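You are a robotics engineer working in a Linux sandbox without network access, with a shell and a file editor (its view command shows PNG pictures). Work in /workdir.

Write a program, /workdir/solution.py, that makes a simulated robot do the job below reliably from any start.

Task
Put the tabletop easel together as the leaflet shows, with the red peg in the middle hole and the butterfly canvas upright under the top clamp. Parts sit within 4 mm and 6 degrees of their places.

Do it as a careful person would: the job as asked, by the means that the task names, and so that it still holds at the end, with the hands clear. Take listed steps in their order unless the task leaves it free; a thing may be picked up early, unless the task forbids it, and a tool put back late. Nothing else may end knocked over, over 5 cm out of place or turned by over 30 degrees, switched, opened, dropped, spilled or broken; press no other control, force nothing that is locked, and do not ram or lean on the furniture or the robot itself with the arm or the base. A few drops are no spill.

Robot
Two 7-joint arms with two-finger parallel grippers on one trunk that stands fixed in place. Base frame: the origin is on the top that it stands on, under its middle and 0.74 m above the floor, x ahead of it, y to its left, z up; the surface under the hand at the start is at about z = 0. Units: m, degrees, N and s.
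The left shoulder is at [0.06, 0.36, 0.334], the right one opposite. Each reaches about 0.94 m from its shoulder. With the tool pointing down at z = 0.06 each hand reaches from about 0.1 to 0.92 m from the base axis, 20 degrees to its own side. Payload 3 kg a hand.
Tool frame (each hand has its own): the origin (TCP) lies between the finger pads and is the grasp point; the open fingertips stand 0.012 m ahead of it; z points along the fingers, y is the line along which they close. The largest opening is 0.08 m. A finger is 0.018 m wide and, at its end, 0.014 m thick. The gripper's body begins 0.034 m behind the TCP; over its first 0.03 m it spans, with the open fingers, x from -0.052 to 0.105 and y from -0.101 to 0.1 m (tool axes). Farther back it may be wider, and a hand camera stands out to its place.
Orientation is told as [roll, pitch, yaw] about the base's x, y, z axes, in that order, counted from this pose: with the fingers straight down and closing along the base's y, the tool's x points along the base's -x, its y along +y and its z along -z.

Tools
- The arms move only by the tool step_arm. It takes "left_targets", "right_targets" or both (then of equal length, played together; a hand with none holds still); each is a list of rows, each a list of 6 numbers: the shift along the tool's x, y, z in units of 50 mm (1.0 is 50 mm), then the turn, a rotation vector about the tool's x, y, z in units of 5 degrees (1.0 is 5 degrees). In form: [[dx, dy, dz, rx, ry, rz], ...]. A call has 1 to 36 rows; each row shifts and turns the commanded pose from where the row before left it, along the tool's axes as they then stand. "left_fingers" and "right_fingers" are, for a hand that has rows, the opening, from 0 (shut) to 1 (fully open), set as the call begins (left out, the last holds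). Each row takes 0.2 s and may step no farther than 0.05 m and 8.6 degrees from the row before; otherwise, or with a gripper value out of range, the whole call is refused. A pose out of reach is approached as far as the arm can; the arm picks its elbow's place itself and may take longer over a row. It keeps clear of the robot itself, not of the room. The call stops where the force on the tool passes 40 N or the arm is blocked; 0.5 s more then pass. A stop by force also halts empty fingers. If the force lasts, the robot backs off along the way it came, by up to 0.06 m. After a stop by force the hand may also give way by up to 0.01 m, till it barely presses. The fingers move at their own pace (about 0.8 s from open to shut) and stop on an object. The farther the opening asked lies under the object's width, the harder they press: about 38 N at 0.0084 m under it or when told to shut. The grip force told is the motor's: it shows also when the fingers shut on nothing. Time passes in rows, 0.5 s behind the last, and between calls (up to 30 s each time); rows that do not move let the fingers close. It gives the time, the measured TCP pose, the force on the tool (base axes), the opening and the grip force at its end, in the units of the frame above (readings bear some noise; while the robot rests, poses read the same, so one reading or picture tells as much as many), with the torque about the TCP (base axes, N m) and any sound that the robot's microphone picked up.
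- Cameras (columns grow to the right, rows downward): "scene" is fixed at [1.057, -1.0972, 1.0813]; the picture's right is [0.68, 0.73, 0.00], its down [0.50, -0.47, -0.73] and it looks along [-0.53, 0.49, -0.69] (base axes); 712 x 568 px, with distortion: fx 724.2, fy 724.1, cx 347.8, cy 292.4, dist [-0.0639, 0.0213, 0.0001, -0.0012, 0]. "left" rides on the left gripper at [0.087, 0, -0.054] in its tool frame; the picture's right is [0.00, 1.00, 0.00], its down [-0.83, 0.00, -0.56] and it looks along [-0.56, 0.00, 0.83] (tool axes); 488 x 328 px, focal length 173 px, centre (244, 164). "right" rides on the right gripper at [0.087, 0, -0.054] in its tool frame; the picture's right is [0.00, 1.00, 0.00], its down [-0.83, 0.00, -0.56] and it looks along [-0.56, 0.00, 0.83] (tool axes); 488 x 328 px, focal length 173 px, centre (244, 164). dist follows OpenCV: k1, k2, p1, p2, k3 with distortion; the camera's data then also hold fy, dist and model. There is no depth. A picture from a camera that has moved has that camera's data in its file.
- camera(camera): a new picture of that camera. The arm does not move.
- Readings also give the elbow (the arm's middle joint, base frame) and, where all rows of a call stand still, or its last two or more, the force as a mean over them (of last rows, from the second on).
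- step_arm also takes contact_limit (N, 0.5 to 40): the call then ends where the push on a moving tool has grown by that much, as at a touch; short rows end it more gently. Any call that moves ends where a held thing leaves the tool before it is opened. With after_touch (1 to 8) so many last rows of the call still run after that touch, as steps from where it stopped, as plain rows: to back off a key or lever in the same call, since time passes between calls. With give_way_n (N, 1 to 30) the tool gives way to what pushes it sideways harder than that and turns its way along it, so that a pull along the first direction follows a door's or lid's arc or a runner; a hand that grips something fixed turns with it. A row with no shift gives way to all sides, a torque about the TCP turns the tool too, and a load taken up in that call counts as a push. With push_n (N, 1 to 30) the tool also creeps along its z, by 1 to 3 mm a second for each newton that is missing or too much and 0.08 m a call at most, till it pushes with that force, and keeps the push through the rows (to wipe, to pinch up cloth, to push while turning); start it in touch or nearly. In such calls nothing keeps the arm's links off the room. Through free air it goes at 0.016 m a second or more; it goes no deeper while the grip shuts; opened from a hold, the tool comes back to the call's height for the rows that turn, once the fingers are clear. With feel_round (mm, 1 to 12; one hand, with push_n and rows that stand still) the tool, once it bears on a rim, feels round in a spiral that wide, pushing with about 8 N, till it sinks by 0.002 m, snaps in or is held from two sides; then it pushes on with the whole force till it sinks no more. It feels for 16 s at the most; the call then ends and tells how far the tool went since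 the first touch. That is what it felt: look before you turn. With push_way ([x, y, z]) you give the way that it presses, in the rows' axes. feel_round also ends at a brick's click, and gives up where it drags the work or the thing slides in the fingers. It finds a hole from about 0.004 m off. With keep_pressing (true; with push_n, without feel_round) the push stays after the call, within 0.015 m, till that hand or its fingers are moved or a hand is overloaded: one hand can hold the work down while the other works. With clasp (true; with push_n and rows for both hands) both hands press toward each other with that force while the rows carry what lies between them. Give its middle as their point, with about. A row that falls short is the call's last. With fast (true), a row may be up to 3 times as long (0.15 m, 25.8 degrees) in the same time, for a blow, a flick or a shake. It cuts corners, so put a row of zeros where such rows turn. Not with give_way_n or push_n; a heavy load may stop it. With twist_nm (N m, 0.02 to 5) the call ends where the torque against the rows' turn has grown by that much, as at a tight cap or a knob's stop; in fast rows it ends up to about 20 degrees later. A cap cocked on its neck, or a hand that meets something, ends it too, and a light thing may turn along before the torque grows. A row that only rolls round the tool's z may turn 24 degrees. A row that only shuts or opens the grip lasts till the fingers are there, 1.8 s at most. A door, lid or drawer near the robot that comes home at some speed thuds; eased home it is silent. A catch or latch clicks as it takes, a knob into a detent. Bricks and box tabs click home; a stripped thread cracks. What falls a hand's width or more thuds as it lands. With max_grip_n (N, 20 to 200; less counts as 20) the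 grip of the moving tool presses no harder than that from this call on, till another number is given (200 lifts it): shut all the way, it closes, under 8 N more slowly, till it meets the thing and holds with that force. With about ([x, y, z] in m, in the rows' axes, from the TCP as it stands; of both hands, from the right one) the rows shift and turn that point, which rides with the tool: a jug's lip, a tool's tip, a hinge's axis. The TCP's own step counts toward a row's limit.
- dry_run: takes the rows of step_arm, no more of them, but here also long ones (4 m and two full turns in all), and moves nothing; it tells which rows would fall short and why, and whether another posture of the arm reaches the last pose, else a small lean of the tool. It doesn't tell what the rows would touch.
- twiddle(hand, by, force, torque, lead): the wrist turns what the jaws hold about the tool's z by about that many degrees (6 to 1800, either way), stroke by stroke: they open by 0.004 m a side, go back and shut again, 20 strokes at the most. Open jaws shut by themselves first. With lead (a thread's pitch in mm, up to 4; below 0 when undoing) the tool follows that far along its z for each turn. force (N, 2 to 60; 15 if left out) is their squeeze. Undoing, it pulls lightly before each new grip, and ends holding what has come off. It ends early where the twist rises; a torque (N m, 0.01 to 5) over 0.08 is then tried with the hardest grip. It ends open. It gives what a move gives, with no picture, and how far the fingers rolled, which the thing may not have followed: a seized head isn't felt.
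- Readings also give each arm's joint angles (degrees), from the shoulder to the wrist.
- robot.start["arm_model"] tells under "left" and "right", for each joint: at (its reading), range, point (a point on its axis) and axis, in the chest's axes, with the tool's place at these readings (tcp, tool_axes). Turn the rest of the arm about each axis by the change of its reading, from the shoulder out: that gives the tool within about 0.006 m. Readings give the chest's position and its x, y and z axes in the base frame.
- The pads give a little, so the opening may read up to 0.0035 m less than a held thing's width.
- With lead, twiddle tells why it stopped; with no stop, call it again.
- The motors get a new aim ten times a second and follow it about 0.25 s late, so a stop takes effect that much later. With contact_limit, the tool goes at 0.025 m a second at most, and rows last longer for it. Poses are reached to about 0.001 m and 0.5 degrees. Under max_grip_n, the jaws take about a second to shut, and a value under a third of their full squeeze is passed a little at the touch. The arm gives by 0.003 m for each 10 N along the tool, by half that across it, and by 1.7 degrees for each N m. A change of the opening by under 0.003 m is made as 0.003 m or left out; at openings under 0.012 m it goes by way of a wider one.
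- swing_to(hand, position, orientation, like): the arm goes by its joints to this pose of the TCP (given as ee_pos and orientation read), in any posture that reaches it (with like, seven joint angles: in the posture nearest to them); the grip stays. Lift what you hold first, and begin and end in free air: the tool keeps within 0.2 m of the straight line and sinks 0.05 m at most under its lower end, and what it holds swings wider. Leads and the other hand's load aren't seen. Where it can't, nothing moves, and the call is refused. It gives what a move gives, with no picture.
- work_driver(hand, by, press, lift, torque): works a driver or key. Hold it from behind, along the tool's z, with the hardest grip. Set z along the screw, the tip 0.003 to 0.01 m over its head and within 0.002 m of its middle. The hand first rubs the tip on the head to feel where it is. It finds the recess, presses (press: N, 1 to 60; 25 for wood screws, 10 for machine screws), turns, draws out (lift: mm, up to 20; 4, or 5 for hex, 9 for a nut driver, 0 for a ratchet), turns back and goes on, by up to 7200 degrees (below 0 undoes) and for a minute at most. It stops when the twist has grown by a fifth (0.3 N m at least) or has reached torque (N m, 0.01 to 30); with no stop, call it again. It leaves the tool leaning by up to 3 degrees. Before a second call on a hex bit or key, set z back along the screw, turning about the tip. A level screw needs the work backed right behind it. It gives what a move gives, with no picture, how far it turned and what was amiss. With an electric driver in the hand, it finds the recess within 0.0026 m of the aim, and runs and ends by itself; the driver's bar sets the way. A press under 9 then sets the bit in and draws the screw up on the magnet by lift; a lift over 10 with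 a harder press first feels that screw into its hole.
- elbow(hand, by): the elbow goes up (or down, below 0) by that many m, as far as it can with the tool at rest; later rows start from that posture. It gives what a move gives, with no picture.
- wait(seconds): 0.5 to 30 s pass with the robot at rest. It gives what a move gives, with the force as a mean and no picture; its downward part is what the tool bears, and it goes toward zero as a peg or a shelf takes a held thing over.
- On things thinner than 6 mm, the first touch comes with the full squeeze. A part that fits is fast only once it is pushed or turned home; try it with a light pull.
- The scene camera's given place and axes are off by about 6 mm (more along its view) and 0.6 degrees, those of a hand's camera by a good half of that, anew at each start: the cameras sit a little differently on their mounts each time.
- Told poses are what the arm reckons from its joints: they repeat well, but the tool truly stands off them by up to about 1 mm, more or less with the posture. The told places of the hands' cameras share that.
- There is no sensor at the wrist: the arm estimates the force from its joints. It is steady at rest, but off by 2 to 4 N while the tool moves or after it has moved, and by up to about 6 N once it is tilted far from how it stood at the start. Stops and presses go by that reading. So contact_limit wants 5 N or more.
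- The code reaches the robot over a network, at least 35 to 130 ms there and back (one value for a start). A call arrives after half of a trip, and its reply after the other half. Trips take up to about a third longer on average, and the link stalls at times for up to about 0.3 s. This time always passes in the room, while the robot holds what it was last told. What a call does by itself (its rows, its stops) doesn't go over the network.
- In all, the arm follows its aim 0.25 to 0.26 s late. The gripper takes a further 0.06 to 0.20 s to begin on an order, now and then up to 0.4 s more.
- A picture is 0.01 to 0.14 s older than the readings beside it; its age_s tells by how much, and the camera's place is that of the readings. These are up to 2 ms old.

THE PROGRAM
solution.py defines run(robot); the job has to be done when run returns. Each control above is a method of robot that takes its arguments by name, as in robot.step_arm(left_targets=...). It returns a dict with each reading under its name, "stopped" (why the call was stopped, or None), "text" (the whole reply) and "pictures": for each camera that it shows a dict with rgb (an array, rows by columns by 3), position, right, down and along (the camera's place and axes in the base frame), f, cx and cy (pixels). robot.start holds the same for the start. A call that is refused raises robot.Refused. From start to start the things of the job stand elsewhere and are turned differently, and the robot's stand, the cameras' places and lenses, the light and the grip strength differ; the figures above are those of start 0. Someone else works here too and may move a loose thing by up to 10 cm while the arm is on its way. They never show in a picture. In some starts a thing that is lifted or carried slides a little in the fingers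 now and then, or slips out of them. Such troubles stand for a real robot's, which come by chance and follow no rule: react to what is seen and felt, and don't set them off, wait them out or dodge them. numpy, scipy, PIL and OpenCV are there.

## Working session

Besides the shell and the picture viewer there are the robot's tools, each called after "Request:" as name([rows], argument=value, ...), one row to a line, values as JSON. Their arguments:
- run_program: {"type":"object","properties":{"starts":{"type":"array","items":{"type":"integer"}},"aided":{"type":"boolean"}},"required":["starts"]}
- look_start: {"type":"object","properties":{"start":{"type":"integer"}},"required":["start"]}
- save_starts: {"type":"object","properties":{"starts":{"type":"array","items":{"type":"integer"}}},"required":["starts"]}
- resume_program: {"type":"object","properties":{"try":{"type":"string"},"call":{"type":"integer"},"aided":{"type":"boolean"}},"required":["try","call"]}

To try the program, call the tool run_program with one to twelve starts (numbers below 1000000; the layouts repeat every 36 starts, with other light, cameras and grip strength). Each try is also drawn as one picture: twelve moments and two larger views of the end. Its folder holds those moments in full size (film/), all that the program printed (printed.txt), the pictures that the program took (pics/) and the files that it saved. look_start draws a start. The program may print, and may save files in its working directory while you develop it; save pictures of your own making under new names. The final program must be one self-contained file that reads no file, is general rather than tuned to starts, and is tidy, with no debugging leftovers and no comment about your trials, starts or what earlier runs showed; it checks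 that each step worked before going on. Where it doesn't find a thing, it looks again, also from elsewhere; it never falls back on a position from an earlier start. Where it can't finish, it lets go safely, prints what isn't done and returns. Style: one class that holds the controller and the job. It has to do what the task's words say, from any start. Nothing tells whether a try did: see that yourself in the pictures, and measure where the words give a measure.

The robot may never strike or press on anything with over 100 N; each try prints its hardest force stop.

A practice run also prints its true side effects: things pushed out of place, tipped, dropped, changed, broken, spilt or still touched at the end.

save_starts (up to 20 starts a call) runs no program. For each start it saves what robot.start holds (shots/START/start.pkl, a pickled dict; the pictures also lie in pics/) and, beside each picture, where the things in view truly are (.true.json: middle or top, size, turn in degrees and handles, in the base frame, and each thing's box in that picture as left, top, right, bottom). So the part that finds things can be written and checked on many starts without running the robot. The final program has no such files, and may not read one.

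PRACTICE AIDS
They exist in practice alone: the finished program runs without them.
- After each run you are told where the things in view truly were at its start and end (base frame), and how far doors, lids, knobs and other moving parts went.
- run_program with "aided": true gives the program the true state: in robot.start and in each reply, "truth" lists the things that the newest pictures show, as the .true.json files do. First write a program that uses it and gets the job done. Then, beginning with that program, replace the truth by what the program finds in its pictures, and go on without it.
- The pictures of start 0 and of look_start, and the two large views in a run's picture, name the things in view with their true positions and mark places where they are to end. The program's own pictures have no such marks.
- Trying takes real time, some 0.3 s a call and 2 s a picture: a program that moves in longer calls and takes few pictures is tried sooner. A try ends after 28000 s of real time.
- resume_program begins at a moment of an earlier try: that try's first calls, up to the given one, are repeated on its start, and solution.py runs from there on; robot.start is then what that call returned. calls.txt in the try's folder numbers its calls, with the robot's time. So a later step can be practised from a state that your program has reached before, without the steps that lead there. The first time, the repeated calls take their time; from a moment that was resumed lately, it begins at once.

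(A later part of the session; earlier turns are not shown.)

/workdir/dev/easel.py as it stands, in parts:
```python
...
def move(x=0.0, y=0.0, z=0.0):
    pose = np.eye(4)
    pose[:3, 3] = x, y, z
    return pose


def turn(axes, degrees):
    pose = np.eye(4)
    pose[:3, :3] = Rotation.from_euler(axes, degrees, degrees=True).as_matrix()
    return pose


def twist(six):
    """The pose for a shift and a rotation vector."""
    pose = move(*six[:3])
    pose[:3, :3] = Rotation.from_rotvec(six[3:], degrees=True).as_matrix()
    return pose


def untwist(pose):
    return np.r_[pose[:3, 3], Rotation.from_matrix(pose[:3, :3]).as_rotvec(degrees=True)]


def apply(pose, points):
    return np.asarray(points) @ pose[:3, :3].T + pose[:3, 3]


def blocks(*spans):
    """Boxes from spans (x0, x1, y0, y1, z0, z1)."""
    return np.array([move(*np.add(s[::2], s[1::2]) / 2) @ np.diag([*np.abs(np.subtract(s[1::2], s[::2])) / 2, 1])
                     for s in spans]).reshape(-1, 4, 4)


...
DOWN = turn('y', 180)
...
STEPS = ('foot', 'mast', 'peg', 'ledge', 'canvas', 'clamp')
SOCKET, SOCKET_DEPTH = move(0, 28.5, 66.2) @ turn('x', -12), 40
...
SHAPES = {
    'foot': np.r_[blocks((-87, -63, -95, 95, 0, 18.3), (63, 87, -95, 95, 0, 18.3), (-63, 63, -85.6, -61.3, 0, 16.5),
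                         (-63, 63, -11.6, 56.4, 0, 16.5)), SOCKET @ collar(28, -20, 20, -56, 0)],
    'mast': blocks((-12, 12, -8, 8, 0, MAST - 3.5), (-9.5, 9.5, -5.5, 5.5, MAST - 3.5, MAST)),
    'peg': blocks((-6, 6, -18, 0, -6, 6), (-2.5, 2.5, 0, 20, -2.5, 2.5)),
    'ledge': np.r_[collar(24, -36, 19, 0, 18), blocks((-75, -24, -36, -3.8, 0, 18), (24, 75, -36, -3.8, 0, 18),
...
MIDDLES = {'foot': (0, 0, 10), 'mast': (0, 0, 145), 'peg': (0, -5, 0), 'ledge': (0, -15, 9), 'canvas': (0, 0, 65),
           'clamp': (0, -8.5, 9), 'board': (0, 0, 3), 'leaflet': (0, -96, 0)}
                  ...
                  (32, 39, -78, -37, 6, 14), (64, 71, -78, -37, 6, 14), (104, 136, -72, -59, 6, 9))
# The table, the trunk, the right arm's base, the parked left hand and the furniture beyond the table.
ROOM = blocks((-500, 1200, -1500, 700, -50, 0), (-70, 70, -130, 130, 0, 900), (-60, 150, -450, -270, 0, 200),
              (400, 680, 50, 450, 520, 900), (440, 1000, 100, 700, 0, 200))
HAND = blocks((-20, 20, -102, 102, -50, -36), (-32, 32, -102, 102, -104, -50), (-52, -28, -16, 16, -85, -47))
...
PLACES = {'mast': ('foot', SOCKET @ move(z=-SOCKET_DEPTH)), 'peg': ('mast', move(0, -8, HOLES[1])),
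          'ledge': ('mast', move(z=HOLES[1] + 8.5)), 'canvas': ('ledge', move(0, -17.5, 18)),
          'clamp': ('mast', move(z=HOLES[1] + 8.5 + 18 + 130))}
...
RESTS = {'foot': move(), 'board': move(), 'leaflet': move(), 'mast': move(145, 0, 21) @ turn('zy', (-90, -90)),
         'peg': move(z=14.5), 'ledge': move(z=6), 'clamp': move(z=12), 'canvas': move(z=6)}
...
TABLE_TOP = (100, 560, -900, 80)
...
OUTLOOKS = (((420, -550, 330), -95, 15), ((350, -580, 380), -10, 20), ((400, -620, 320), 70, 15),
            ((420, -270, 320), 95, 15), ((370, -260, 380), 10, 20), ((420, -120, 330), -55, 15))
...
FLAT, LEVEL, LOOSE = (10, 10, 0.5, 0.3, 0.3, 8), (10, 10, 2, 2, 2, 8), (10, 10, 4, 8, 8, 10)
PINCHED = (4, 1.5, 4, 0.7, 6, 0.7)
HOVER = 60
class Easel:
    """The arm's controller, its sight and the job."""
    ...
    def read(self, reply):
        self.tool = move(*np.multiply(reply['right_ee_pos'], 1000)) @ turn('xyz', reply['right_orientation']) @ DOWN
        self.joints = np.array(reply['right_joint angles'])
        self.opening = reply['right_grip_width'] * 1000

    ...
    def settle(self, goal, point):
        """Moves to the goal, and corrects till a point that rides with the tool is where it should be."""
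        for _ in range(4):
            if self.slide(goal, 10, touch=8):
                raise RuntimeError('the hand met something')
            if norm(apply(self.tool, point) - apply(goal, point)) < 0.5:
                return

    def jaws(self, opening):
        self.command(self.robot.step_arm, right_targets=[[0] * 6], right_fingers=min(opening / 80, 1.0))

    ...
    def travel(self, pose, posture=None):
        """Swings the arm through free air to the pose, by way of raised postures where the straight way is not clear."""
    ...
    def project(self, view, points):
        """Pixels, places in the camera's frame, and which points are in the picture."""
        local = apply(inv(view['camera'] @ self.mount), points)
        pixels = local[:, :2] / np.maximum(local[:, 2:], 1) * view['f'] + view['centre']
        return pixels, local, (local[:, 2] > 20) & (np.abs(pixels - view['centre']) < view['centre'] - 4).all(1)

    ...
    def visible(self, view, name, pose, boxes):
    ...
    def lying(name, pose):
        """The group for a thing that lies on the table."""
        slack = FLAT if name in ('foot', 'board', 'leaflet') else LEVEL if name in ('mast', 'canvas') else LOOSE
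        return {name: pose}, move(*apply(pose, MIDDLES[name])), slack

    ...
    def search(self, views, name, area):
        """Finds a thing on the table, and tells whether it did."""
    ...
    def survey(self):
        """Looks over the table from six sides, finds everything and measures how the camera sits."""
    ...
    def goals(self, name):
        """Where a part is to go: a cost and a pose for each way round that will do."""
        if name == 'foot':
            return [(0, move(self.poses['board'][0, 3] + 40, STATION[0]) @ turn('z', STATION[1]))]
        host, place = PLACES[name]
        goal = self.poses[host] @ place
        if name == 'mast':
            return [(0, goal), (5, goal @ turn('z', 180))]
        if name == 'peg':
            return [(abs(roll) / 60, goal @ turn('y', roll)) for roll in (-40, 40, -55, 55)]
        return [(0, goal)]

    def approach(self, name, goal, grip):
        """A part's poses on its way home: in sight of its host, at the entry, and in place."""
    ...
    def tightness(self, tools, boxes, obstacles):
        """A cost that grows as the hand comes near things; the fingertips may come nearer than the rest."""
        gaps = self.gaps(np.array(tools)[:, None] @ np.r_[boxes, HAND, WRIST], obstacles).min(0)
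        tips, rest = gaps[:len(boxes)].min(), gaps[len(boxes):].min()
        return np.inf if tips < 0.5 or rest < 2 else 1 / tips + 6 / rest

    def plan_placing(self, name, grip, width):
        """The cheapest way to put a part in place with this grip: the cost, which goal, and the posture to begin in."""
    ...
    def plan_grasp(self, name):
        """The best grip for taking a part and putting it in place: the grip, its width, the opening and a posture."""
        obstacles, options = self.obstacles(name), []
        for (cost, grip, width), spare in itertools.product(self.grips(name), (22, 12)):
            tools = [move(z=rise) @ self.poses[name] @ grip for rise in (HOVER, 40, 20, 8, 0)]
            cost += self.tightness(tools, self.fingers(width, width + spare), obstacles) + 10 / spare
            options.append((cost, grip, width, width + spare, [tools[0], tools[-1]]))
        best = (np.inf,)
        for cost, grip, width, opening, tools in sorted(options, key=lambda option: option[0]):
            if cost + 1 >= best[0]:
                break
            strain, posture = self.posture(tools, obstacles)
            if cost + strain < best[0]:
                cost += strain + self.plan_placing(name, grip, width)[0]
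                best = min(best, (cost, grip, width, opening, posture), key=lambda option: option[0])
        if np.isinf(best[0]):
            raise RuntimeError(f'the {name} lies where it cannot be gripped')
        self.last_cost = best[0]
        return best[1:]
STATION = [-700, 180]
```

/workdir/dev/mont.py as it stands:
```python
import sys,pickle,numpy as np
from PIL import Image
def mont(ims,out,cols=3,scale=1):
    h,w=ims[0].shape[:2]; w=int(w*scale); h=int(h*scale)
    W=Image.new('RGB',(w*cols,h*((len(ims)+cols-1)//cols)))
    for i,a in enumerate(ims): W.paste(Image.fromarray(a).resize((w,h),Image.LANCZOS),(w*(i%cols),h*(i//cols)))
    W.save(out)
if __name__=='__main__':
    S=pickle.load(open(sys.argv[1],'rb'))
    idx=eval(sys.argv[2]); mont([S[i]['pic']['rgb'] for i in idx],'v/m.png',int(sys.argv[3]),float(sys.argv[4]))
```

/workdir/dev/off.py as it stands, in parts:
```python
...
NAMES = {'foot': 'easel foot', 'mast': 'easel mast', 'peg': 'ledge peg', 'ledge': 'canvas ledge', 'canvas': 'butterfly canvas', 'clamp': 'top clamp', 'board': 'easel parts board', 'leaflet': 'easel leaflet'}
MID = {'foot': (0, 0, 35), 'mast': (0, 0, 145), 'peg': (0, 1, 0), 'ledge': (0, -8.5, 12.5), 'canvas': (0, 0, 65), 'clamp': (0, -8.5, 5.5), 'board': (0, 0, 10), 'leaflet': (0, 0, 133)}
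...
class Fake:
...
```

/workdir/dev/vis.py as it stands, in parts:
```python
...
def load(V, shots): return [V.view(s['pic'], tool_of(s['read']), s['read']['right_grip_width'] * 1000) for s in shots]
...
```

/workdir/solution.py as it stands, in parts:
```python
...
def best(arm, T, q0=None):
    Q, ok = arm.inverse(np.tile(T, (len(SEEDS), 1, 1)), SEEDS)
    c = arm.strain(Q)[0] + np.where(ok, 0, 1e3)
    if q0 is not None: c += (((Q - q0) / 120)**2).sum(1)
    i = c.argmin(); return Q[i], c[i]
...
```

```bash
cd /workdir && ls shots/0 shots/0/pics && cat > dev/plan.py <<'EOF'
from off import *
import glob
POS=pickle.load(open('dev/poses.pkl','rb'))
def layout(s):
    st=pickle.load(open(f'shots/{s}/start.pkl','rb')); E=Easel(Fake(st))
    if s+36 in POS: E.poses=dict(POS[s+36]); return E
    truth=[]
    for f in glob.glob(f'shots/{s}/pics/*.true.json'):
        d=json.load(open(f)); truth+=d if isinstance(d,list) else d['things']
    T={x['name']:x for x in truth}
    def mk(n):
        t=T[NAMES[n]]; R=turn('z',t['yaw'])@(turn('x',90)@turn('y',0) if 0 else np.eye(4))
        if n=='mast': R=turn('z',t['yaw']-90)@RESTS['mast']; R[:3,3]=0
        return move(*np.multiply(t['centre'],1000))@R@move(*-np.array(MID[n]))
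    for n in NAMES:
        if NAMES[n] in T: E.poses[n]=mk(n)
    if 'board' not in E.poses:
        E.poses['board']=E.poses['mast']@inv(RESTS['mast'])@turn('z',180)@move(0,-15,0)
    B=E.poses['board']
    for n,P in dict(peg=move(120,-56,14.5),canvas=move(60,80,6),clamp=move(51,-54,14),ledge=move(-80,-55,6),leaflet=move(-500,260,0)).items():
        if n not in E.poses: E.poses[n]=B@P; print('(no',n,')',end='')
    if 'foot' not in E.poses: E.poses['foot']=B@move(-380,0,0); print('(no foot)',end='')
    return E
def run_plan(E,names=STEPS,verbose=False):
    out=[]
    for n in STEPS:
        if n in names:
            try:
                g,w,o,q=E.plan_grasp(n); c=E.last_cost; pc,i,q2=E.plan_placing(n,g,w)
                out.append(f'{n[:3]} {c:4.1f}/{pc:3.1f}')
                if verbose: print(n,round(c,1),round(pc,1),i,untwist(g).round(),o,q.round(),q2.round())
            except RuntimeError as e: out.append(f'{n[:3]} --------')
        E.poses[n]=E.goals(n)[0][1]
    return out
if __name__=='__main__':
    t=time.time(); print(run_plan(layout(0),verbose=True),time.time()-t)
    for y in (-650,-720):
      for yaw in (-60,-90,-120,-150,180,150,120):
        easel.STATION[:]=y,yaw
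        for s in (8,7): print(y,yaw,s,*run_plan(layout(s)))
EOF
python3 dev/plan.py
```

```text
shots/0:
pics
start.pkl

shots/0/pics:
000_left.json
000_left.png
000_left.true.json
000_right.json
000_right.png
000_right.true.json
000_scene.json
000_scene.png
000_scene.true.json
foot 1.4 0.3 0 [  0.  26.  54. 167.   2.  18.] 62 [-41.   3. -16. 152.  17.  41. -22.] [-35.  23. -14. 129.   6.  46. -55.]
mast 2.1 0.6 0 [  0.   2. 276. 105. 105. -36.] 46 [ 46.  27.  10. 126. -25.  79. -10.] [ -59.   36.  -10.   66.   26.  125. -154.]
peg 5.7 2.5 2 [   0.  -18.    9. -116.  116.   21.] 39 [  13.   16.   17.  140.   18.   41. -159.] [-16.  23. -16. 125. -32.  75.  62.]
ledge 1.5 0.5 0 [-62. -20.  17. 166.   0.  69.] 54.2 [  8.  27.  -1. 121.  -1.  77.  -1.] [-27.  22. -12.  85. -17. 114. -46.]
canvas 1.6 0.8 0 [  54.    0.  122.   -0. -138.   -0.] 39 [ 44.   1.  17. 141. -15.  79. -14.] [-51. -19. -17. 149.  50.  52.  85.]
clamp 2.5 1.0 0 [   0.  -20.   17. -109. -109.  -31.] 74 [ 15.  10.   8. 151. -79.  17. -59.] [ -28.  -21.  -18.  139.  -27.   50. -120.]
['foo  1.4/0.3', 'mas  2.1/0.6', 'peg  5.7/2.5', 'led  1.5/0.5', 'can  1.6/0.8', 'cla  2.5/1.0'] 2.574836015701294
-650 -60 8 foo  2.8/0.4 mas  3.4/1.8 peg  5.8/2.5 led  8.6/2.5 can -------- cla  2.7/0.6
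-650 -60 7 foo  1.1/0.2 mas  3.8/2.3 peg  5.3/2.5 led  3.3/2.4 can  1.2/0.4 cla  2.1/1.3
-650 -90 8 foo  2.7/0.3 mas  3.5/1.9 peg  5.9/2.6 led  6.5/2.9 can -------- cla  2.8/0.7
-650 -90 7 foo  1.1/0.2 mas  4.0/2.5 peg  5.4/2.6 led  1.8/0.8 can  1.3/0.4 cla  2.3/0.7
-650 -120 8 foo  2.1/0.7 mas  3.0/1.3 peg  6.1/2.8 led  3.4/0.7 can -------- cla  2.8/0.8
-650 -120 7 foo  1.1/0.2 mas  2.4/0.9 peg  5.5/2.7 led  1.5/0.5 can  1.4/0.5 cla  2.2/1.4
-650 -150 8 foo  1.9/0.4 mas  2.3/0.6 peg  6.5/3.2 led  3.2/0.5 can -------- cla  2.9/0.8
-650 -150 7 foo  1.1/0.2 mas  2.1/0.6 peg  5.4/2.6 led  1.5/0.5 can  1.4/0.6 cla  1.9/1.1
-650 180 8 foo  1.8/0.3 mas  2.2/0.6 peg  5.9/2.6 led  3.2/0.5 can -------- cla  3.0/1.7
-650 180 7 foo  1.2/0.3 mas  2.1/0.5 peg  5.3/2.5 led  1.5/0.5 can  2.0/1.1 cla  1.8/1.0
-650 150 8 foo  1.8/0.3 mas  2.2/0.6 peg  5.8/2.5 led  4.2/0.4 can -------- cla  2.7/1.4
-650 150 7 foo  1.3/0.4 mas  2.0/0.5 peg  5.4/2.5 led -------- can  4.6/3.7 cla  1.7/0.9
-650 120 8 foo  1.9/0.3 mas  2.3/0.6 peg  5.9/2.6 led  8.5/2.6 can -------- cla  2.5/1.2
-650 120 7 foo  1.5/0.6 mas  2.0/0.5 peg  5.4/2.6 led  4.2/2.1 can  4.1/3.2 cla  1.7/0.9
-720 -60 8 foo  2.8/0.5 mas  3.5/1.8 peg  5.9/2.6 led -------- can -------- cla  2.4/1.1
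-720 -60 7 foo  1.1/0.2 mas  4.0/2.4 peg  5.4/2.5 led  2.8/1.8 can  1.3/0.4 cla  2.0/1.2
-720 -90 8 foo  2.5/1.0 mas  3.8/2.2 peg  5.9/2.6 led  4.6/1.9 can -------- cla  2.8/0.7
-720 -90 7 foo  1.1/0.2 mas  6.7/5.2 peg  5.4/2.6 led  1.8/0.8 can  1.3/0.5 cla  2.4/0.7
-720 -120 8 foo  2.0/0.5 mas  3.4/1.8 peg  6.0/2.7 led  3.4/0.7 can -------- cla  2.9/0.8
-720 -120 7 foo  1.1/0.2 mas  6.7/5.1 peg  5.5/2.7 led  1.5/0.6 can  1.4/0.5 cla  2.4/0.8
-720 -150 8 foo  1.9/0.4 mas  2.4/0.8 peg  6.2/2.9 led  3.3/0.5 can -------- cla  2.7/1.4
-720 -150 7 foo  1.1/0.2 mas  6.7/5.2 peg  5.5/2.6 led  1.5/0.5 can  1.5/0.6 cla  1.9/1.1
-720 180 8 foo  1.9/0.3 mas  2.3/0.7 peg  5.9/2.6 led  3.3/0.6 can -------- cla  2.5/1.2
-720 180 7 foo  1.2/0.3 mas  2.2/0.6 peg  5.4/2.5 led  1.5/0.6 can  1.6/0.7 cla  1.8/1.0
-720 150 8 foo  1.9/0.3 mas  2.3/0.6 peg  5.9/2.6 led  3.3/0.6 can -------- cla  2.4/1.1
-720 150 7 foo  1.3/0.4 mas  2.1/0.5 peg  5.4/2.6 led 11.4/2.5 can  2.9/2.1 cla  1.8/1.0
-720 120 8 foo  1.9/0.4 mas  2.3/0.6 peg  5.9/2.6 led -------- can -------- cla  2.3/1.0
-720 120 7 foo  1.4/0.5 mas  2.1/0.5 peg  5.5/2.6 led -------- can  3.1/2.3 cla  1.7/0.9
```

```bash
cd /workdir && cat > dev/t.py <<'EOF'
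from off import *
from mont import mont
ims=[]
for s in (0,8,5):
    st=pickle.load(open(f'shots/{s}/start.pkl','rb')); p=st['pictures']['scene']
    R=np.c_[p['right'],p['down'],p['along']]
    def pr(P):
        q=(np.array(P)/1000-p['position'])@R; n=q[:2]/q[2]; r2=n@n; return n*(1+p['dist'][0]*r2+p['dist'][1]*r2*r2)*p['f']+(p['cx'],p['cy'])
    c=pr((30,0,150)); x0,y0=int(c[0])-85,max(int(c[1])-110,0); sc=3
    im=cv2.resize(np.ascontiguousarray(np.pad(p['rgb'],((0,200),(0,200),(0,0)))[y0:y0+220,x0:x0+170]),None,fx=sc,fy=sc,interpolation=cv2.INTER_CUBIC)
    for z,col in((0,(255,0,0)),(100,(0,255,0)),(200,(0,0,255))):
        for x in(-100,0,100):
            for y in(-50,0,50):
                u=(pr((x,y,z))-(x0,y0))*sc; cv2.circle(im,(int(u[0]),int(u[1])),3 if (x,y)!=(0,0) else 6,col,-1)
    ims.append(im)
mont(ims,'v/m.png',3,1)
EOF
python3 dev/t.py
```

```text
(no output)
```

View /workdir/v/m.png

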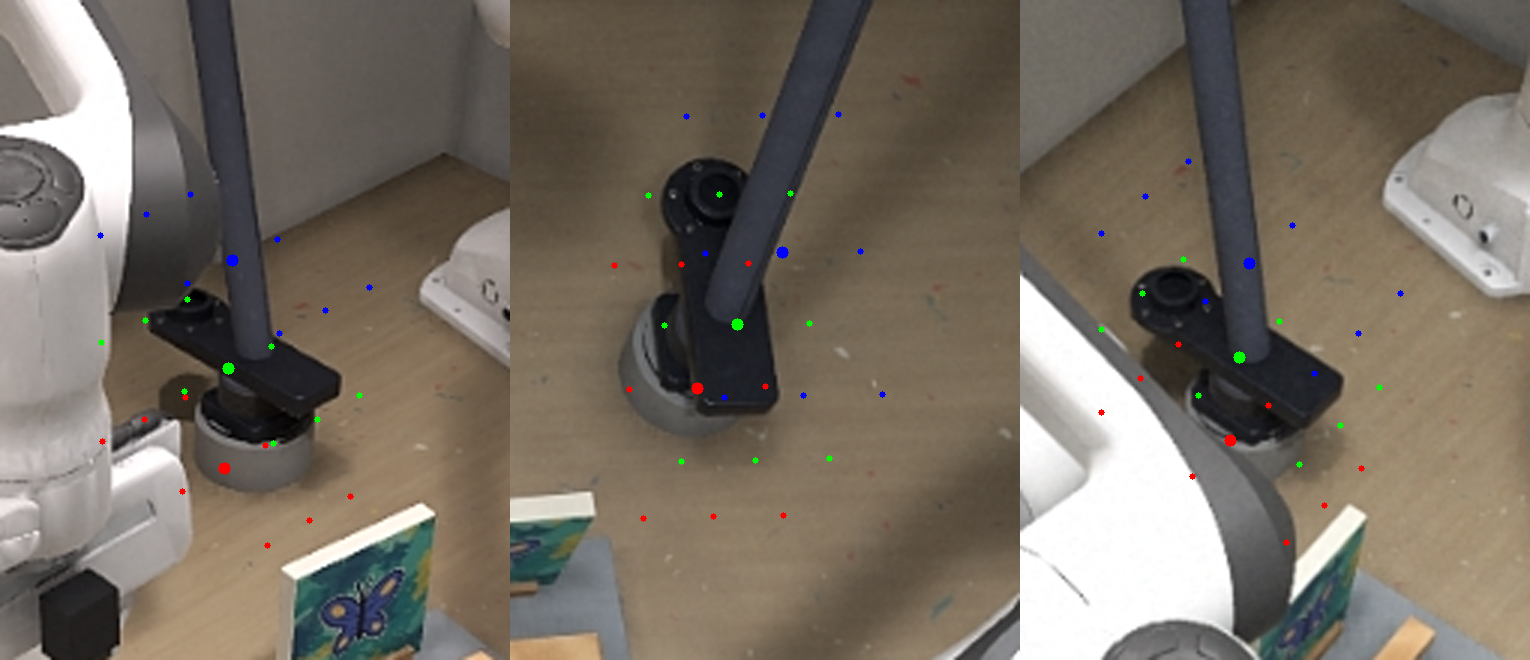

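```bash
cd /workdir && python3 - <<'EOF'
import re
s=open('dev/easel.py').read()
s=s.replace("""ROOM = blocks((-500, 1200, -1500, 700, -50, 0), (-70, 70, -130, 130, 0, 900), (-60, 150, -450, -270, 0, 200),
              (400, 680, 50, 450, 520, 900), (440, 1000, 100, 700, 0, 200))""","""ROOM = blocks((-500, 1200, -1500, 700, -50, 0), (-22, 22, -22, 22, 0, 1200), (-130, 75, -48, 48, 0, 110),
              (-90, 140, -450, -270, 0, 200), (-90, 140, 270, 450, 0, 450), (400, 680, 50, 450, 520, 900),
              (440, 1000, 100, 700, 0, 200))""")
s=s.replace("# The table, the trunk, the right arm's base,","# The table, the trunk, the arms' bases,")
open('dev/easel.py','w').write(s)
s=open('dev/plan.py').read()
s=s[:s.index("if __name__")]+"""if __name__=='__main__':
    easel.STATION[:]=-690,-170
    for s in range(36): print(s,*run_plan(layout(s)))
"""
open('dev/plan.py','w').write(s)
EOF
python3 dev/plan.py
```

```text
0 foo  1.4/0.3 mas  2.1/0.6 peg  5.8/2.5 led  1.4/0.5 can  1.4/0.7 cla  2.6/1.1
1 foo  1.6/0.4 mas  2.5/0.7 peg  4.2/2.6 led  1.6/0.6 can  1.5/0.7 cla  2.1/1.2
2 foo  2.3/0.6 mas  2.6/0.7 peg  5.1/2.5 led  2.4/0.5 can  1.4/0.7 cla  1.9/1.1
3 foo  1.2/0.3 mas  2.1/0.6 peg  5.5/2.6 led  2.7/0.9 can  1.6/0.7 cla  2.1/1.2
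4 foo  3.3/1.3 mas  2.8/0.8 peg  5.7/2.6 led  1.9/0.9 can  1.6/0.7 cla  2.2/1.2
5 foo  1.6/0.4 mas  3.0/0.8 peg  7.0/2.6 led  3.0/0.9 can  1.9/0.7 cla  2.9/1.4
6 foo  1.1/0.3 mas -------- peg -------- led  1.5/0.6 can  1.4/0.7 cla  2.0/1.1
7 foo  1.2/0.3 mas  2.2/0.6 peg  5.4/2.5 led  1.5/0.5 can  1.5/0.7 cla  1.8/1.0
8 foo  1.8/0.3 mas  2.3/0.7 peg  5.9/2.6 led  3.2/0.5 can  2.3/0.7 cla  2.7/1.5
9 foo  1.1/0.3 mas  2.4/0.6 peg  4.3/2.6 led  2.3/0.5 can  1.8/0.7 cla  2.0/1.1
10 foo  2.7/0.3 mas  2.8/0.6 peg  4.6/2.6 led  2.3/0.5 can  1.5/0.7 cla  2.0/1.1
11 foo  2.9/1.3 mas  2.1/0.6 peg  6.0/2.6 led  1.9/0.9 can  1.5/0.7 cla  2.1/1.2
12 foo  1.6/0.4 mas  3.8/0.6 peg  5.6/2.6 led  2.6/1.0 can  1.7/0.7 cla  2.5/0.9
(no leaflet )13 foo  1.7/0.3 mas  3.6/0.8 peg  4.2/2.5 led  1.6/0.6 can  1.7/0.7 cla  2.0/1.1
(no leaflet )14 foo  1.7/0.6 mas  3.0/0.6 peg  4.4/2.5 led  2.0/0.5 can  1.8/0.7 cla  1.9/1.0
(no leaflet )15 foo  2.2/0.8 mas  5.0/0.6 peg  4.1/2.5 led  1.8/0.5 can  1.4/0.7 cla  2.5/0.9
16 foo  1.8/0.3 mas  2.5/0.6 peg -------- led  2.2/0.9 can  2.8/0.7 cla  1.9/1.0
(no leaflet )17 foo  2.3/0.6 mas  3.7/0.6 peg  4.3/2.5 led  1.5/0.5 can  1.5/0.7 cla  1.9/1.0
(no leaflet )18 foo  3.9/1.1 mas  5.1/0.7 peg  4.2/2.6 led  2.3/0.6 can  1.7/0.7 cla  2.7/0.9
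19 foo  1.7/0.6 mas  6.3/0.6 peg  4.1/2.6 led  2.7/0.9 can  1.6/0.7 cla  2.5/0.9
(no leaflet )20 foo  1.4/0.3 mas  3.2/0.7 peg  4.4/2.5 led  2.1/0.5 can  1.8/0.7 cla  1.9/1.1
(no leaflet )21 foo  2.2/0.3 mas  4.2/0.6 peg  4.0/2.6 led  1.9/0.9 can  1.6/0.7 cla  2.1/1.3
(no leaflet )22 foo  2.1/0.6 mas -------- peg  4.6/2.6 led  3.4/0.9 can  1.5/0.7 cla  3.0/0.8
(no leaflet )23 foo  2.5/0.8 mas 11.9/0.8 peg  4.3/2.6 led  2.0/0.9 can  1.4/0.7 cla  2.0/1.1
(no leaflet )24 foo  1.0/0.3 mas 16.6/5.7 peg -------- led  3.3/0.5 can  1.4/0.7 cla  1.9/1.0
(no leaflet )25 foo  2.9/1.0 mas  3.1/0.9 peg  4.2/2.5 led  1.8/0.6 can  1.6/0.7 cla  2.0/1.1
(no leaflet )26 foo  1.4/0.2 mas  3.7/0.6 peg  4.4/2.5 led  2.9/0.9 can  1.7/0.7 cla  2.0/1.1
(no leaflet )27 foo  1.5/0.5 mas  3.7/0.6 peg  4.1/2.5 led  2.4/0.5 can  1.6/0.7 cla  1.9/1.1
(no leaflet )28 foo  1.5/0.3 mas 12.5/0.7 peg  3.8/2.6 led  1.9/0.9 can  1.6/0.7 cla  5.8/1.8
(no leaflet )29 foo  1.8/0.7 mas  6.3/0.7 peg  4.2/2.5 led  5.4/1.2 can  1.6/0.7 cla  2.6/1.1
(no leaflet )30 foo  2.0/0.7 mas  4.7/0.8 peg  4.5/2.5 led  1.6/0.6 can  1.7/0.7 cla  2.0/1.1
(no leaflet )31 foo  3.0/1.3 mas 12.4/0.7 peg  4.4/2.5 led  1.9/0.9 can  1.4/0.7 cla  2.7/0.9
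(no leaflet )32 foo  1.4/0.3 mas  4.3/0.6 peg  4.3/2.6 led  2.7/0.6 can  1.4/0.7 cla  2.0/1.1
33 foo  1.9/0.2 mas  4.0/0.7 peg  4.3/2.6 led  1.7/0.6 can  1.5/0.7 cla  1.9/1.0
(no leaflet )34 foo  1.6/0.3 mas  3.4/0.7 peg  4.5/2.6 led  2.2/0.6 can  1.9/0.7 cla  2.0/1.1
(no leaflet )35 foo  2.2/0.6 mas  4.0/0.7 peg -------- led  1.8/0.9 can  1.5/0.7 cla  1.9/1.1
```

```bash
cd /workdir && python3 - <<'EOF'
s=open('dev/easel.py').read()
s=s.replace("        self.last_cost = best[0]\n","")
s=s.replace("STATION = [-700, 180]\n","")
s=s.replace("move(self.poses['board'][0, 3] + 40, STATION[0]) @ turn('z', STATION[1]))]","move(self.poses['board'][0, 3] + 40, -690) @ turn('z', -170))]")
s=s.replace("return np.inf if tips < 0.5 or rest < 2 else 1 / tips + 6 / rest","return np.inf if tips < -1.5 or rest < 1 else 3 / (tips + 2) + 6 / rest")
s=s.replace("slack = FLAT if name in ('foot', 'board', 'leaflet') else LEVEL if name in ('mast', 'canvas') else LOOSE",
 "slack = LOOSE if name in ('ledge', 'clamp') else LEVEL if name in ('mast', 'canvas') else FLAT")
s+='''
    # ---- The job

    def find(self, name):
        """Looks for a thing from above, first round where it was last seen and then over the whole table."""
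        if name in self.poses:
            x, y, _ = apply(self.poses.pop(name), MIDDLES[name])
        near = [((np.clip(x, 350, 480), y + side * 50, 330), -side * 45, 15) for side in (-1, 1)]
        views = []
        for outlooks in (near, OUTLOOKS):
            for outlook in outlooks:
                self.travel(self.outlook(*outlook))
                views.append(self.look())
            if self.search(views, name, TABLE_TOP):
                return
        raise RuntimeError(f'the {name} is not to be found')

    def take(self, name):
        """Grips a part and lifts it, looking again on the way down in case it has been moved."""
        grip, width, opening, posture = self.plan_grasp(name)
        self.jaws(opening)
        self.travel(move(z=HOVER) @ self.poses[name] @ grip, posture)
        views = []
        for rise in (25, 0, None):
            views.append(self.look())
            poses, support = self.fit(views[-1:], [self.lying(name, self.poses[name])])
            shift = norm(apply(poses[name], MIDDLES[name]) - apply(self.poses[name], MIDDLES[name]))
            if support[name] < 0.35 or shift > 8:
                raise RuntimeError(f'the {name} is not where it was')
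            self.poses.update(self.fit(views, [self.lying(name, poses[name])], (2.5, 1.5))[0])
            if rise is not None and self.slide(move(z=rise) @ self.poses[name] @ grip, 4, touch=6):
                raise RuntimeError(f'the fingers met something on their way to the {name}')
        self.jaws(0)
        if not -4.5 < self.opening - width < 2:
            raise RuntimeError(f'the fingers did not close on the {name}')
        off = untwist(inv(self.poses[name] @ grip) @ self.tool) * (1, 0, 1, 0, 1, 0)
        self.held, self.held_width, self.in_hand = name, self.opening, inv(grip @ twist(off))
        if self.slide(move(z=20 if name == 'foot' else HOVER) @ self.tool, 10):
            raise RuntimeError(f'the {name} does not come free')

    def sight(self, name):
        """Measures the held part and its host in one picture."""
        host, view = PLACES[name][0], self.look()
        self.poses[name] = self.tool @ self.in_hand
        easel = {part: self.poses[part] for part in self.built}
        poses, support = self.fit([view], [(easel, move(*easel['foot'][:3, 3]), (5, 5, 2, 0.3, 0.3, 3)),
                                           ({name: self.poses[name]}, self.tool, PINCHED)])
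        self.poses.update(poses)
        if host != 'foot':
            upper = {part: poses[part] for part in self.built[1:]}
            poses, support = self.fit([view], [(upper, poses['foot'] @ SOCKET @ move(z=-20), (1, 1, 1, 1, 1, 1))], (4, 2.5, 1.5))
            self.poses.update(poses)
        self.in_hand = inv(self.tool) @ self.poses[name]

    def put(self, name):
        """Brings the held part to its place and lets go."""
        cost, index, posture = self.plan_placing(name, inv(self.in_hand), self.held_width)
        if np.isinf(cost):
            raise RuntimeError(f'the {name} cannot reach its place as it is held')

        def route():
            grip = inv(self.in_hand)
            return [pose @ grip for pose in self.approach(name, self.goals(name)[index][1], grip)]

        self.travel(route()[0], posture)
        if name != 'foot':
            self.sight(name)
        _, entry, home = route()
        point = apply(self.in_hand, (0, 20, 0) if name == 'peg' else (0, 0, 0))
        self.settle(entry, point)
        self.probe('entry')
        way = home[:3, 3] - entry[:3, 3]
        length = norm(way)
        for depth, step in ((min(14, length - 4), 1.5), (length - 4, 5), (length + (2 if name in ('foot', 'mast') else -0.5), 1)):
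            stopped = self.slide(move(*way * depth / length) @ entry, step, touch=5)
            self.probe(f'depth {depth:.0f}/{length:.0f} at {(self.tool[:3, 3] - entry[:3, 3]) @ way / length:.1f} {stopped}')
            if stopped:
                break
        self.poses[name] = self.tool @ self.in_hand
        self.held = None
        self.jaws(self.opening + 16)
        self.slide(self.tool @ move(z=-HOVER), 10)
        self.built.append(name)
        self.check(name)

    def check(self, name):
        view = self.look()
        poses, support = self.fit([view], [({name: self.poses[name]}, self.poses[name], (3, 3, 3, 2, 2, 2))])
        self.poses.update(poses)

    def probe(self, text):
        pass

    def run(self):
        self.swing('left', move(550, 170, 550) @ DOWN, (22, 0, 0, 85, 0, 95, 22))
        self.survey()
        for name in STEPS:
            for attempt in range(3):
                try:
                    self.take(name)
                    break
                except RuntimeError as trouble:
                    print(trouble)
                    self.held = None
                    self.jaws(self.opening + 10)
                    self.slide(move(z=HOVER) @ self.tool)
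                    self.find(name)
            self.put(name)


def run(robot):
    Easel(robot).run()
'''
open('dev/easel.py','w').write(s)
EOF
cat > dev/log.py <<'EOF'


import pickle, time, traceback, sys
np.set_printoptions(suppress=True, linewidth=200, precision=1)
class Logged(Easel):
    def __init__(s, robot):
        s.L = []; s.notes = []; s.reply = robot.start; s.stage = 'start'; s.t0 = time.process_time(); s.nview = 0
        super().__init__(robot)
    def note(s, *a):
        s.notes.append(f'[{s.reply.get("clock", 0):.0f} {s.stage}] ' + ' '.join(map(str, a)))
    def read(s, reply):
        s.reply = reply; super().read(reply)
        if reply.get('stopped'): s.note('STOP', reply['stopped'], reply['right_wrist_force'])
    def look(s):
        cam = s.robot.camera
        got = {}
        class R:
            def camera(_, **k):
                got.update(cam(**k)); return got
        robot, s.robot = s.robot, R()
        try: v = super().look()
        finally: s.robot = robot
        v['id'] = len(s.L)
        s.L.append(dict(pic=got['pictures']['right'], truth=got.get('truth'), stage=s.stage, tool=s.tool, opening=s.opening, mount=s.mount, before=dict(s.poses), held=s.held, in_hand=s.in_hand, built=list(s.built),
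                        read={k: x for k, x in s.reply.items() if k not in ('pictures', 'arm_model', 'truth')}))
        return v
    def fit(s, views, groups, *a, **k):
        poses, sup = super().fit(views, groups, *a, **k)
        if s.stage != 'survey' and not s.stage.startswith('find'):
            s.L[views[-1]['id']].setdefault('after', {}).update(poses)
            if not getattr(s, 'quiet', 0):
                s.note('fit v', [v['id'] for v in views], *[f'{n} {sup[n]:.2f} {untwist(inv(g[1]) @ poses[n] @ inv(g[0][n]) @ g[1])}' for g in groups for n in g[0]])
        return poses, sup
    def slide(s, goal, *a, **k):
        r = super().slide(goal, *a, **k)
        s.note('slide', a, k, 'err', untwist(inv(goal) @ s.tool), 'F', s.reply['right_wrist_force'], 'w', round(s.opening, 1), 'q', s.joints.round().astype(int), 'STOPPED' if r else '')
        return r
    def swing(s, hand, pose, posture):
        super().swing(hand, pose, posture)
        if hand == 'right' and np.abs(s.joints - posture).max() > 6: s.note('swing off', np.round(posture), s.joints.round())
    def probe(s, text):
        s.note(text)
        if text == 'entry': s.look()
    def plan_grasp(s, name):
        r = super().plan_grasp(name); s.note('grip', untwist(r[0]).round(), r[1], r[2], r[3].round()); return r
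    def rel(s):
        return {n: untwist(inv(s.poses[h] @ P) @ s.poses[n]) for n, (h, P) in PLACES.items() if n in s.built and n in s.poses}
def _wrap(m):
    def f(s, *a, **k):
        old, s.stage = s.stage, m + (' ' + a[0] if a and isinstance(a[0], str) else '')
        try: return getattr(Easel, m)(s, *a, **k)
        except RuntimeError as e: s.note('TROUBLE', e); raise
        finally:
            if m == 'check': s.note('rel', s.rel().get(a[0]))
            if m == 'survey': s.note('mount', untwist(s.mount).round(2))
            s.stage = old
    setattr(Logged, m, f)
for _m in ('survey', 'find', 'take', 'put', 'sight', 'check'): _wrap(_m)
def run(robot):
    E = Logged(robot)
    try: E.run()
    except Exception: print(traceback.format_exc()[-600:])
    finally:
        pickle.dump(dict(L=E.L, poses=E.poses, mount=E.mount, start={k: v for k, v in robot.start.items() if k != 'pictures'}), open('log.pkl', 'wb'))
        open('notes.txt', 'w').write('\n'.join(E.notes) + '\n')
        print('built', len(E.built), 'cpu', round(time.process_time() - E.t0))
EOF
cat dev/easel.py dev/log.py > solution.py; python3 -c "import solution"
```

```text
(no output)
```

Request:
run_program(starts=[37], aided=true)

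```text
start 37: the program ran to its end; ended at 77 s after 62 calls; force stops 0; side effects: easel mast is still touched; picture: runs/008_start37/film.png
truly, at the start (base frame, m): easel foot middle [0.288, -0.539, 0.035], turned -78.0 degrees; easel mast middle [0.289, -0.164, 0.021], turned 178.0 degrees; ledge peg middle [0.363, -0.047, 0.015], turned 88.0 degrees; canvas ledge middle [0.389, -0.307, 0.019], turned 168.0 degrees; butterfly canvas middle [0.227, -0.101, 0.071], turned 88.0 degrees; top clamp middle [0.368, -0.115, 0.02], turned 88.0 degrees; easel parts board middle [0.304, -0.164, 0.01], turned 88.0 degrees
truly, at the end (base frame, m): easel foot middle [0.344, -0.692, 0.035], turned -170.0 degrees; easel mast middle [0.289, -0.163, 0.082], turned 178.0 degrees; ledge peg middle [0.361, -0.046, 0.015], turned 88.0 degrees; canvas ledge middle [0.389, -0.306, 0.019], turned 169.0 degrees; butterfly canvas middle [0.225, -0.102, 0.071], turned 88.0 degrees; top clamp middle [0.366, -0.114, 0.02], turned 88.0 degrees; easel parts board middle [0.303, -0.164, 0.01], turned 88.0 degrees
the foot is not where it was
Traceback (most recent call last):
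  File "solution.py", line 797, in run
    try: E.run()
         ~~~~~^^
  File "solution.py", line 732, in run
    self.put(name)
    ~~~~~~~~^^^^^^
  File "solution.py", line 787, in f
    try: return getattr(Easel, m)(s, *a, **k)
                ~~~~~~~~~~~~~~~~~^^^^^^^^^^^^
  File "solution.py", line 689, in put
    self.travel(route()[0], posture)
    ~~~~~~~~~~~^^^^^^^^^^^^^^^^^^^^^
  File "solution.py", line 298, in travel
    raise RuntimeError('no clear way was found')
RuntimeError: no clear way was found

built 1 cpu 8
```

```bash
cd /workdir && cat runs/008_start37/notes.txt
```

```text
[19 survey] mount [ 1.7 -2.1  4.4 -0.1 -0.1 -0.1]
[19 take foot] grip [   0.   26.   54.  103. -103.   39.] 56 78 [-17.   6.  -5. 150. -25.  63. -16.]
[27 take foot] swing off [ -1.  -2.  -1. 146.  -3.  58.  23.] [  6.  -2.  -7. 146.  -3.  58.  24.]
[28 take foot] fit v [6] foot 0.18 [ 1.1  4.8  0.6  0.1 -0.4 -1.2]
[28 take foot] TROUBLE the foot is not where it was
[30 start] slide () {} err [-0.3 -0.1  0.7  0.  -0.2 -0. ] F [-1.0, 0.0, -0.2] w 80.0 q [-16  -4  -6 150 -23  72 -19] 
[35 take foot] grip [   0.   26.   54.  114. -114.   24.] 56 78 [-23.   5.  -7. 149. -20.  47. -24.]
[39 take foot] fit v [9] foot 0.68 [ 0.2  0.8  0.3  0.1  0.1 -0. ]
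[39 take foot] fit v [9] foot 0.68 [ 0. -0.  0.  0.  0.  0.]
[41 take foot] slide (4,) {'touch': 6} err [-0.2 -0.2  0.2  0.4  0.   0.2] F [-0.7, 0.5, -0.8] w 80.0 q [-23  10  -8 149 -22  41 -22] 
[41 take foot] fit v [10] foot 0.64 [-0.5 -0.2  0.6  0.1 -0.1  0. ]
[41 take foot] fit v [9, 10] foot 0.65 [ 0.2  0.1 -0.2 -0.   0.1 -0. ]
[43 take foot] slide (4,) {'touch': 6} err [-0.1 -0.6 -0.4 -0.3  0.3  0. ] F [-0.2, 1.3, 0.5] w 80.0 q [-24  15  -8 148 -22  38 -21] 
[43 take foot] fit v [11] foot 0.52 [-0.1 -0.1  0.4  0.   0.  -0.1]
[43 take foot] fit v [9, 10, 11] foot 0.60 [ 0.1  0.1 -0.2 -0.   0.   0. ]
[46 take foot] slide (10,) {} err [-0.4  0.1  1.  -0.1  0.  -0.1] F [-1.2, -1.3, -2.6] w 55.8 q [-24  12  -8 148 -21  41 -22] 
[49 put foot] swing off [-41.   5. -13. 136.  13.  61.  17.] [-34.   6. -19. 136.  14.  61.  17.]
[51 put foot] slide (10,) {'touch': 8} err [ 0.5  0.6  0.3  0.  -0.1 -0. ] F [-1.4, 1.8, -3.8] w 55.8 q [-42  24 -12 129  19  51  11] 
[52 put foot] slide (10,) {'touch': 8} err [ 0.  -0.1 -0.2 -0.3  0.2 -0.1] F [-0.1, 1.9, -3.9] w 55.8 q [-42  24 -11 128  20  52  11] 
[52 put foot] entry
[54 put foot] slide (1.5,) {'touch': 5} err [ 0.5 -0.4  0.1  0.2  0.4  0.1] F [-1.5, 1.5, -2.0] w 55.8 q [-42  25 -11 128  20  51  11] 
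[54 put foot] depth 6/10 at 5.9 False
[54 put foot] slide (5,) {'touch': 5} err [ 0.1 -0.  -0.4  0.  -0.5 -0. ] F [-1.2, 2.1, -2.6] w 55.8 q [-42  25 -11 129  20  50  11] 
[54 put foot] depth 6/10 at 5.5 False
[57 put foot] STOP stopped in row 7 (right hand): the force on the tool changed by as much as was asked; the commanded pose now lies on the row's line, as far along as the tool got [-0.2, 1.9, -2.7]
[57 put foot] slide (1,) {'touch': 5} err [-0.3  0.5 -1.7 -0.1  0.1 -0.1] F [-0.2, 1.9, -2.7] w 55.8 q [-42  26 -11 128  20  51  10] STOPPED
[57 put foot] depth 12/10 at 10.5 True
[60 put foot] slide (10,) {} err [ 0.1 -0.1 -0.1 -0.  -0.   0.1] F [-0.7, 0.3, 0.3] w 71.8 q [-42  21 -13 124  17  59  12] 
[60 check foot] fit v [13] foot 0.61 [ 0.4 -0.5 -0.6  0.4 -0.2  0.1]
[60 check foot] rel None
[60 take mast] grip [  0.   2. 276. 105. 105. -36.] 24 46 [ 47.  31.  16. 119. -24.  83. -10.]
[70 take mast] fit v [14] mast 0.78 [ 0.4  1.   0.3  0.3  0.2 -0.1]
[70 take mast] fit v [14] mast 0.78 [-0.   0.   0.   0.   0.2  0. ]
[72 take mast] slide (4,) {'touch': 6} err [ 0.5 -0.2  0.2  0.  -0.1  0. ] F [-2.2, -1.2, -0.9] w 45.9 q [ 47  36  16 118 -26  80  -9] 
[72 take mast] fit v [15] mast 0.77 [-0.1 -0.9 -0.6  0.1  0.8  0. ]
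[72 take mast] fit v [14, 15] mast 0.78 [-0.1  0.4  0.3  0.   0.9 -0. ]
[74 take mast] slide (4,) {'touch': 6} err [ 0.5 -0.3  0.6  0.1 -0.   0.2] F [-2.6, -1.4, 0.5] w 45.8 q [ 47  39  16 116 -26  79  -9] 
[74 take mast] fit v [16] mast 0.79 [-0.   1.   0.1 -0.9  0.9  0.1]
[74 take mast] fit v [14, 15, 16] mast 0.80 [-0.  -0.6 -0.2  0.5 -0.3 -0. ]
[77 take mast] slide (10,) {} err [-0.3 -0.4 -0.  -0.4  0.2 -0.2] F [-2.3, -0.4, -3.1] w 23.7 q [ 46  31  17 119 -24  84 -12] 
[77 put mast] TROUBLE no clear way was found
```

```bash
cd /workdir && cat > dev/show.py <<'EOF'
from off import *
from mont import mont
def load(run):
    D=pickle.load(open(f'runs/{run}/log.pkl','rb')); R=Fake(D['start']); E=Easel(R); R.E=E
    def view(i):
        x=D['L'][i]; R.shots=[x]; E.mount=x['mount'] if x['stage']!='survey' else D['mount']; E.poses=dict(x['before']); E.held=x['held']; E.in_hand=x['in_hand']; E.built=list(x['built'])
        v=E.look(); v['rgb']=x['pic']['rgb']; return v
    return D,E,view
def draw(E,v,poses,scale=2):
    im=cv2.resize(v['rgb'],None,fx=scale,fy=scale,interpolation=cv2.INTER_CUBIC)
    if not poses: return im
    boxes=np.concatenate([T@SHAPES[n] for n,T in poses.items()])
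    for n,T in poses.items():
        e=E.visible(v,n,T,boxes)
        if len(e):
            for u,w in np.round((E.project(v,apply(T,e[:,0]))[0]+.5)*scale-.5).astype(int): im[w:w+1+(scale>2),u:u+2]=(0,0,255)
    return im
if __name__=='__main__':
    D,E,view=load(sys.argv[1]); ims=[]; sc=float(sys.argv[4]); crop=eval(sys.argv[5]) if len(sys.argv)>5 else None
    for i in eval(sys.argv[2]):
        v=view(i); x=D['L'][i]; P={**x['before'],**({x['held']:x['tool']@x['in_hand']} if x['held'] else {}),**x.get('after',{})}; P.pop('leaflet',None)
        im=draw(E,v,P,sc)
        if crop: im=im[int(crop[2]*sc):int(crop[3]*sc),int(crop[0]*sc):int(crop[1]*sc)]
        im=np.ascontiguousarray(im); cv2.putText(im,f"{i} {x['stage']}",(4,16),0,.55,(255,0,0),2); ims.append(im)
    mont(ims,'v/m.png',int(sys.argv[3]),1)
EOF
python3 dev/show.py 008_start37 "[6,11,13,14,15,16]" 3 1 && cat > dev/t.py <<'EOF'
from show import *
D,E,view=load('008_start37')
for i,x in enumerate(D['L']): print(i,x['stage'],*[f"{t['name'][-4:]}{np.multiply(t['centre'],1000).round().astype(int)}{t['yaw']:.0f}" for t in x['truth']])
EOF
python3 dev/t.py
```

```text
0 survey foot[ 288 -539   35]-78 mast[ 289 -164   21]178  peg[363 -47  15]88 edge[ 389 -307   19]168 nvas[ 227 -101   71]88 lamp[ 368 -115   20]88
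1 survey foot[ 288 -539   35]-78 mast[ 289 -164   21]178  peg[363 -47  15]88 edge[ 389 -307   19]168 nvas[ 227 -101   71]88 lamp[ 368 -115   20]88
2 survey foot[ 288 -539   35]-78 mast[ 289 -164   21]178  peg[363 -47  15]88 edge[ 389 -307   19]168 nvas[ 227 -101   71]88 lamp[ 368 -115   20]88
3 survey foot[ 288 -539   35]-78 mast[ 289 -164   21]178  peg[363 -47  15]88 edge[ 389 -307   19]168 nvas[ 227 -101   71]88 lamp[ 368 -115   20]88 oard[ 304 -164   10]88
4 survey foot[ 288 -539   35]-78 mast[ 289 -164   21]178  peg[363 -47  15]88 edge[ 389 -307   19]168 nvas[ 227 -101   71]88 lamp[ 368 -115   20]88 oard[ 304 -164   10]88
5 survey foot[ 288 -539   35]-78 mast[ 289 -164   21]178  peg[363 -47  15]88 edge[ 389 -307   19]168 nvas[ 227 -101   71]88 lamp[ 368 -115   20]88 oard[ 304 -164   10]88
6 take foot foot[ 324 -573   36]-80 mast[ 289 -164   21]178  peg[363 -47  15]88 edge[ 389 -307   19]168 nvas[ 227 -101   71]88 lamp[ 368 -115   20]88 flet[  -5 -715  133]76 oard[ 304 -164   10]88
7 find foot foot[ 333 -581   35]-80 mast[ 289 -164   21]178  peg[363 -47  15]88 edge[ 389 -307   19]168 nvas[ 227 -101   71]88 lamp[ 368 -115   20]88
8 find foot foot[ 333 -581   35]-80 mast[ 289 -164   21]178  peg[363 -47  15]88 edge[ 389 -307   19]168 nvas[ 227 -101   71]88 lamp[ 368 -115   20]88
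9 take foot foot[ 333 -581   35]-80 mast[ 289 -164   21]178  peg[363 -47  15]88 edge[ 389 -307   19]168 nvas[ 227 -101   71]88 lamp[ 368 -115   20]88 flet[  -5 -715  133]76 oard[ 304 -164   10]88
10 take foot foot[ 333 -581   35]-80 mast[ 289 -164   21]178  peg[363 -47  15]88 edge[ 389 -307   19]168 nvas[ 227 -101   71]88 lamp[ 368 -115   20]88 flet[  -5 -715  133]76 oard[ 304 -164   10]88
11 take foot foot[ 333 -581   35]-80 mast[ 289 -164   21]178  peg[363 -47  15]88 edge[ 389 -307   19]168 nvas[ 227 -101   71]88 lamp[ 368 -115   20]88 flet[  -5 -715  133]76 oard[ 304 -164   10]88
12 put foot foot[ 343 -691   46]-170 mast[ 289 -164   21]178  peg[363 -47  15]88 edge[ 389 -307   19]168 nvas[ 227 -101   71]88 lamp[ 368 -115   20]88 flet[  -5 -715  133]76
13 check foot foot[ 344 -692   35]-170 mast[ 289 -164   21]178  peg[363 -47  15]88 edge[ 389 -307   19]168 nvas[ 227 -101   71]88 lamp[ 368 -115   20]88 flet[  -5 -715  133]76
14 take mast foot[ 344 -692   35]-170 mast[ 289 -164   21]178  peg[363 -47  15]88 edge[ 389 -307   19]168 nvas[ 227 -101   71]88 lamp[ 368 -115   20]88 oard[ 304 -164   10]88
15 take mast foot[ 344 -692   35]-170 mast[ 289 -164   21]178  peg[363 -47  15]88 edge[ 389 -307   19]168 nvas[ 227 -101   71]88 lamp[ 368 -115   20]88 oard[ 304 -164   10]88
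16 take mast foot[ 344 -692   35]-170 mast[ 289 -164   21]178  peg[363 -47  15]88 edge[ 389 -307   18]168 nvas[ 227 -101   71]88 lamp[ 368 -115   19]88 oard[ 304 -164   10]88
```

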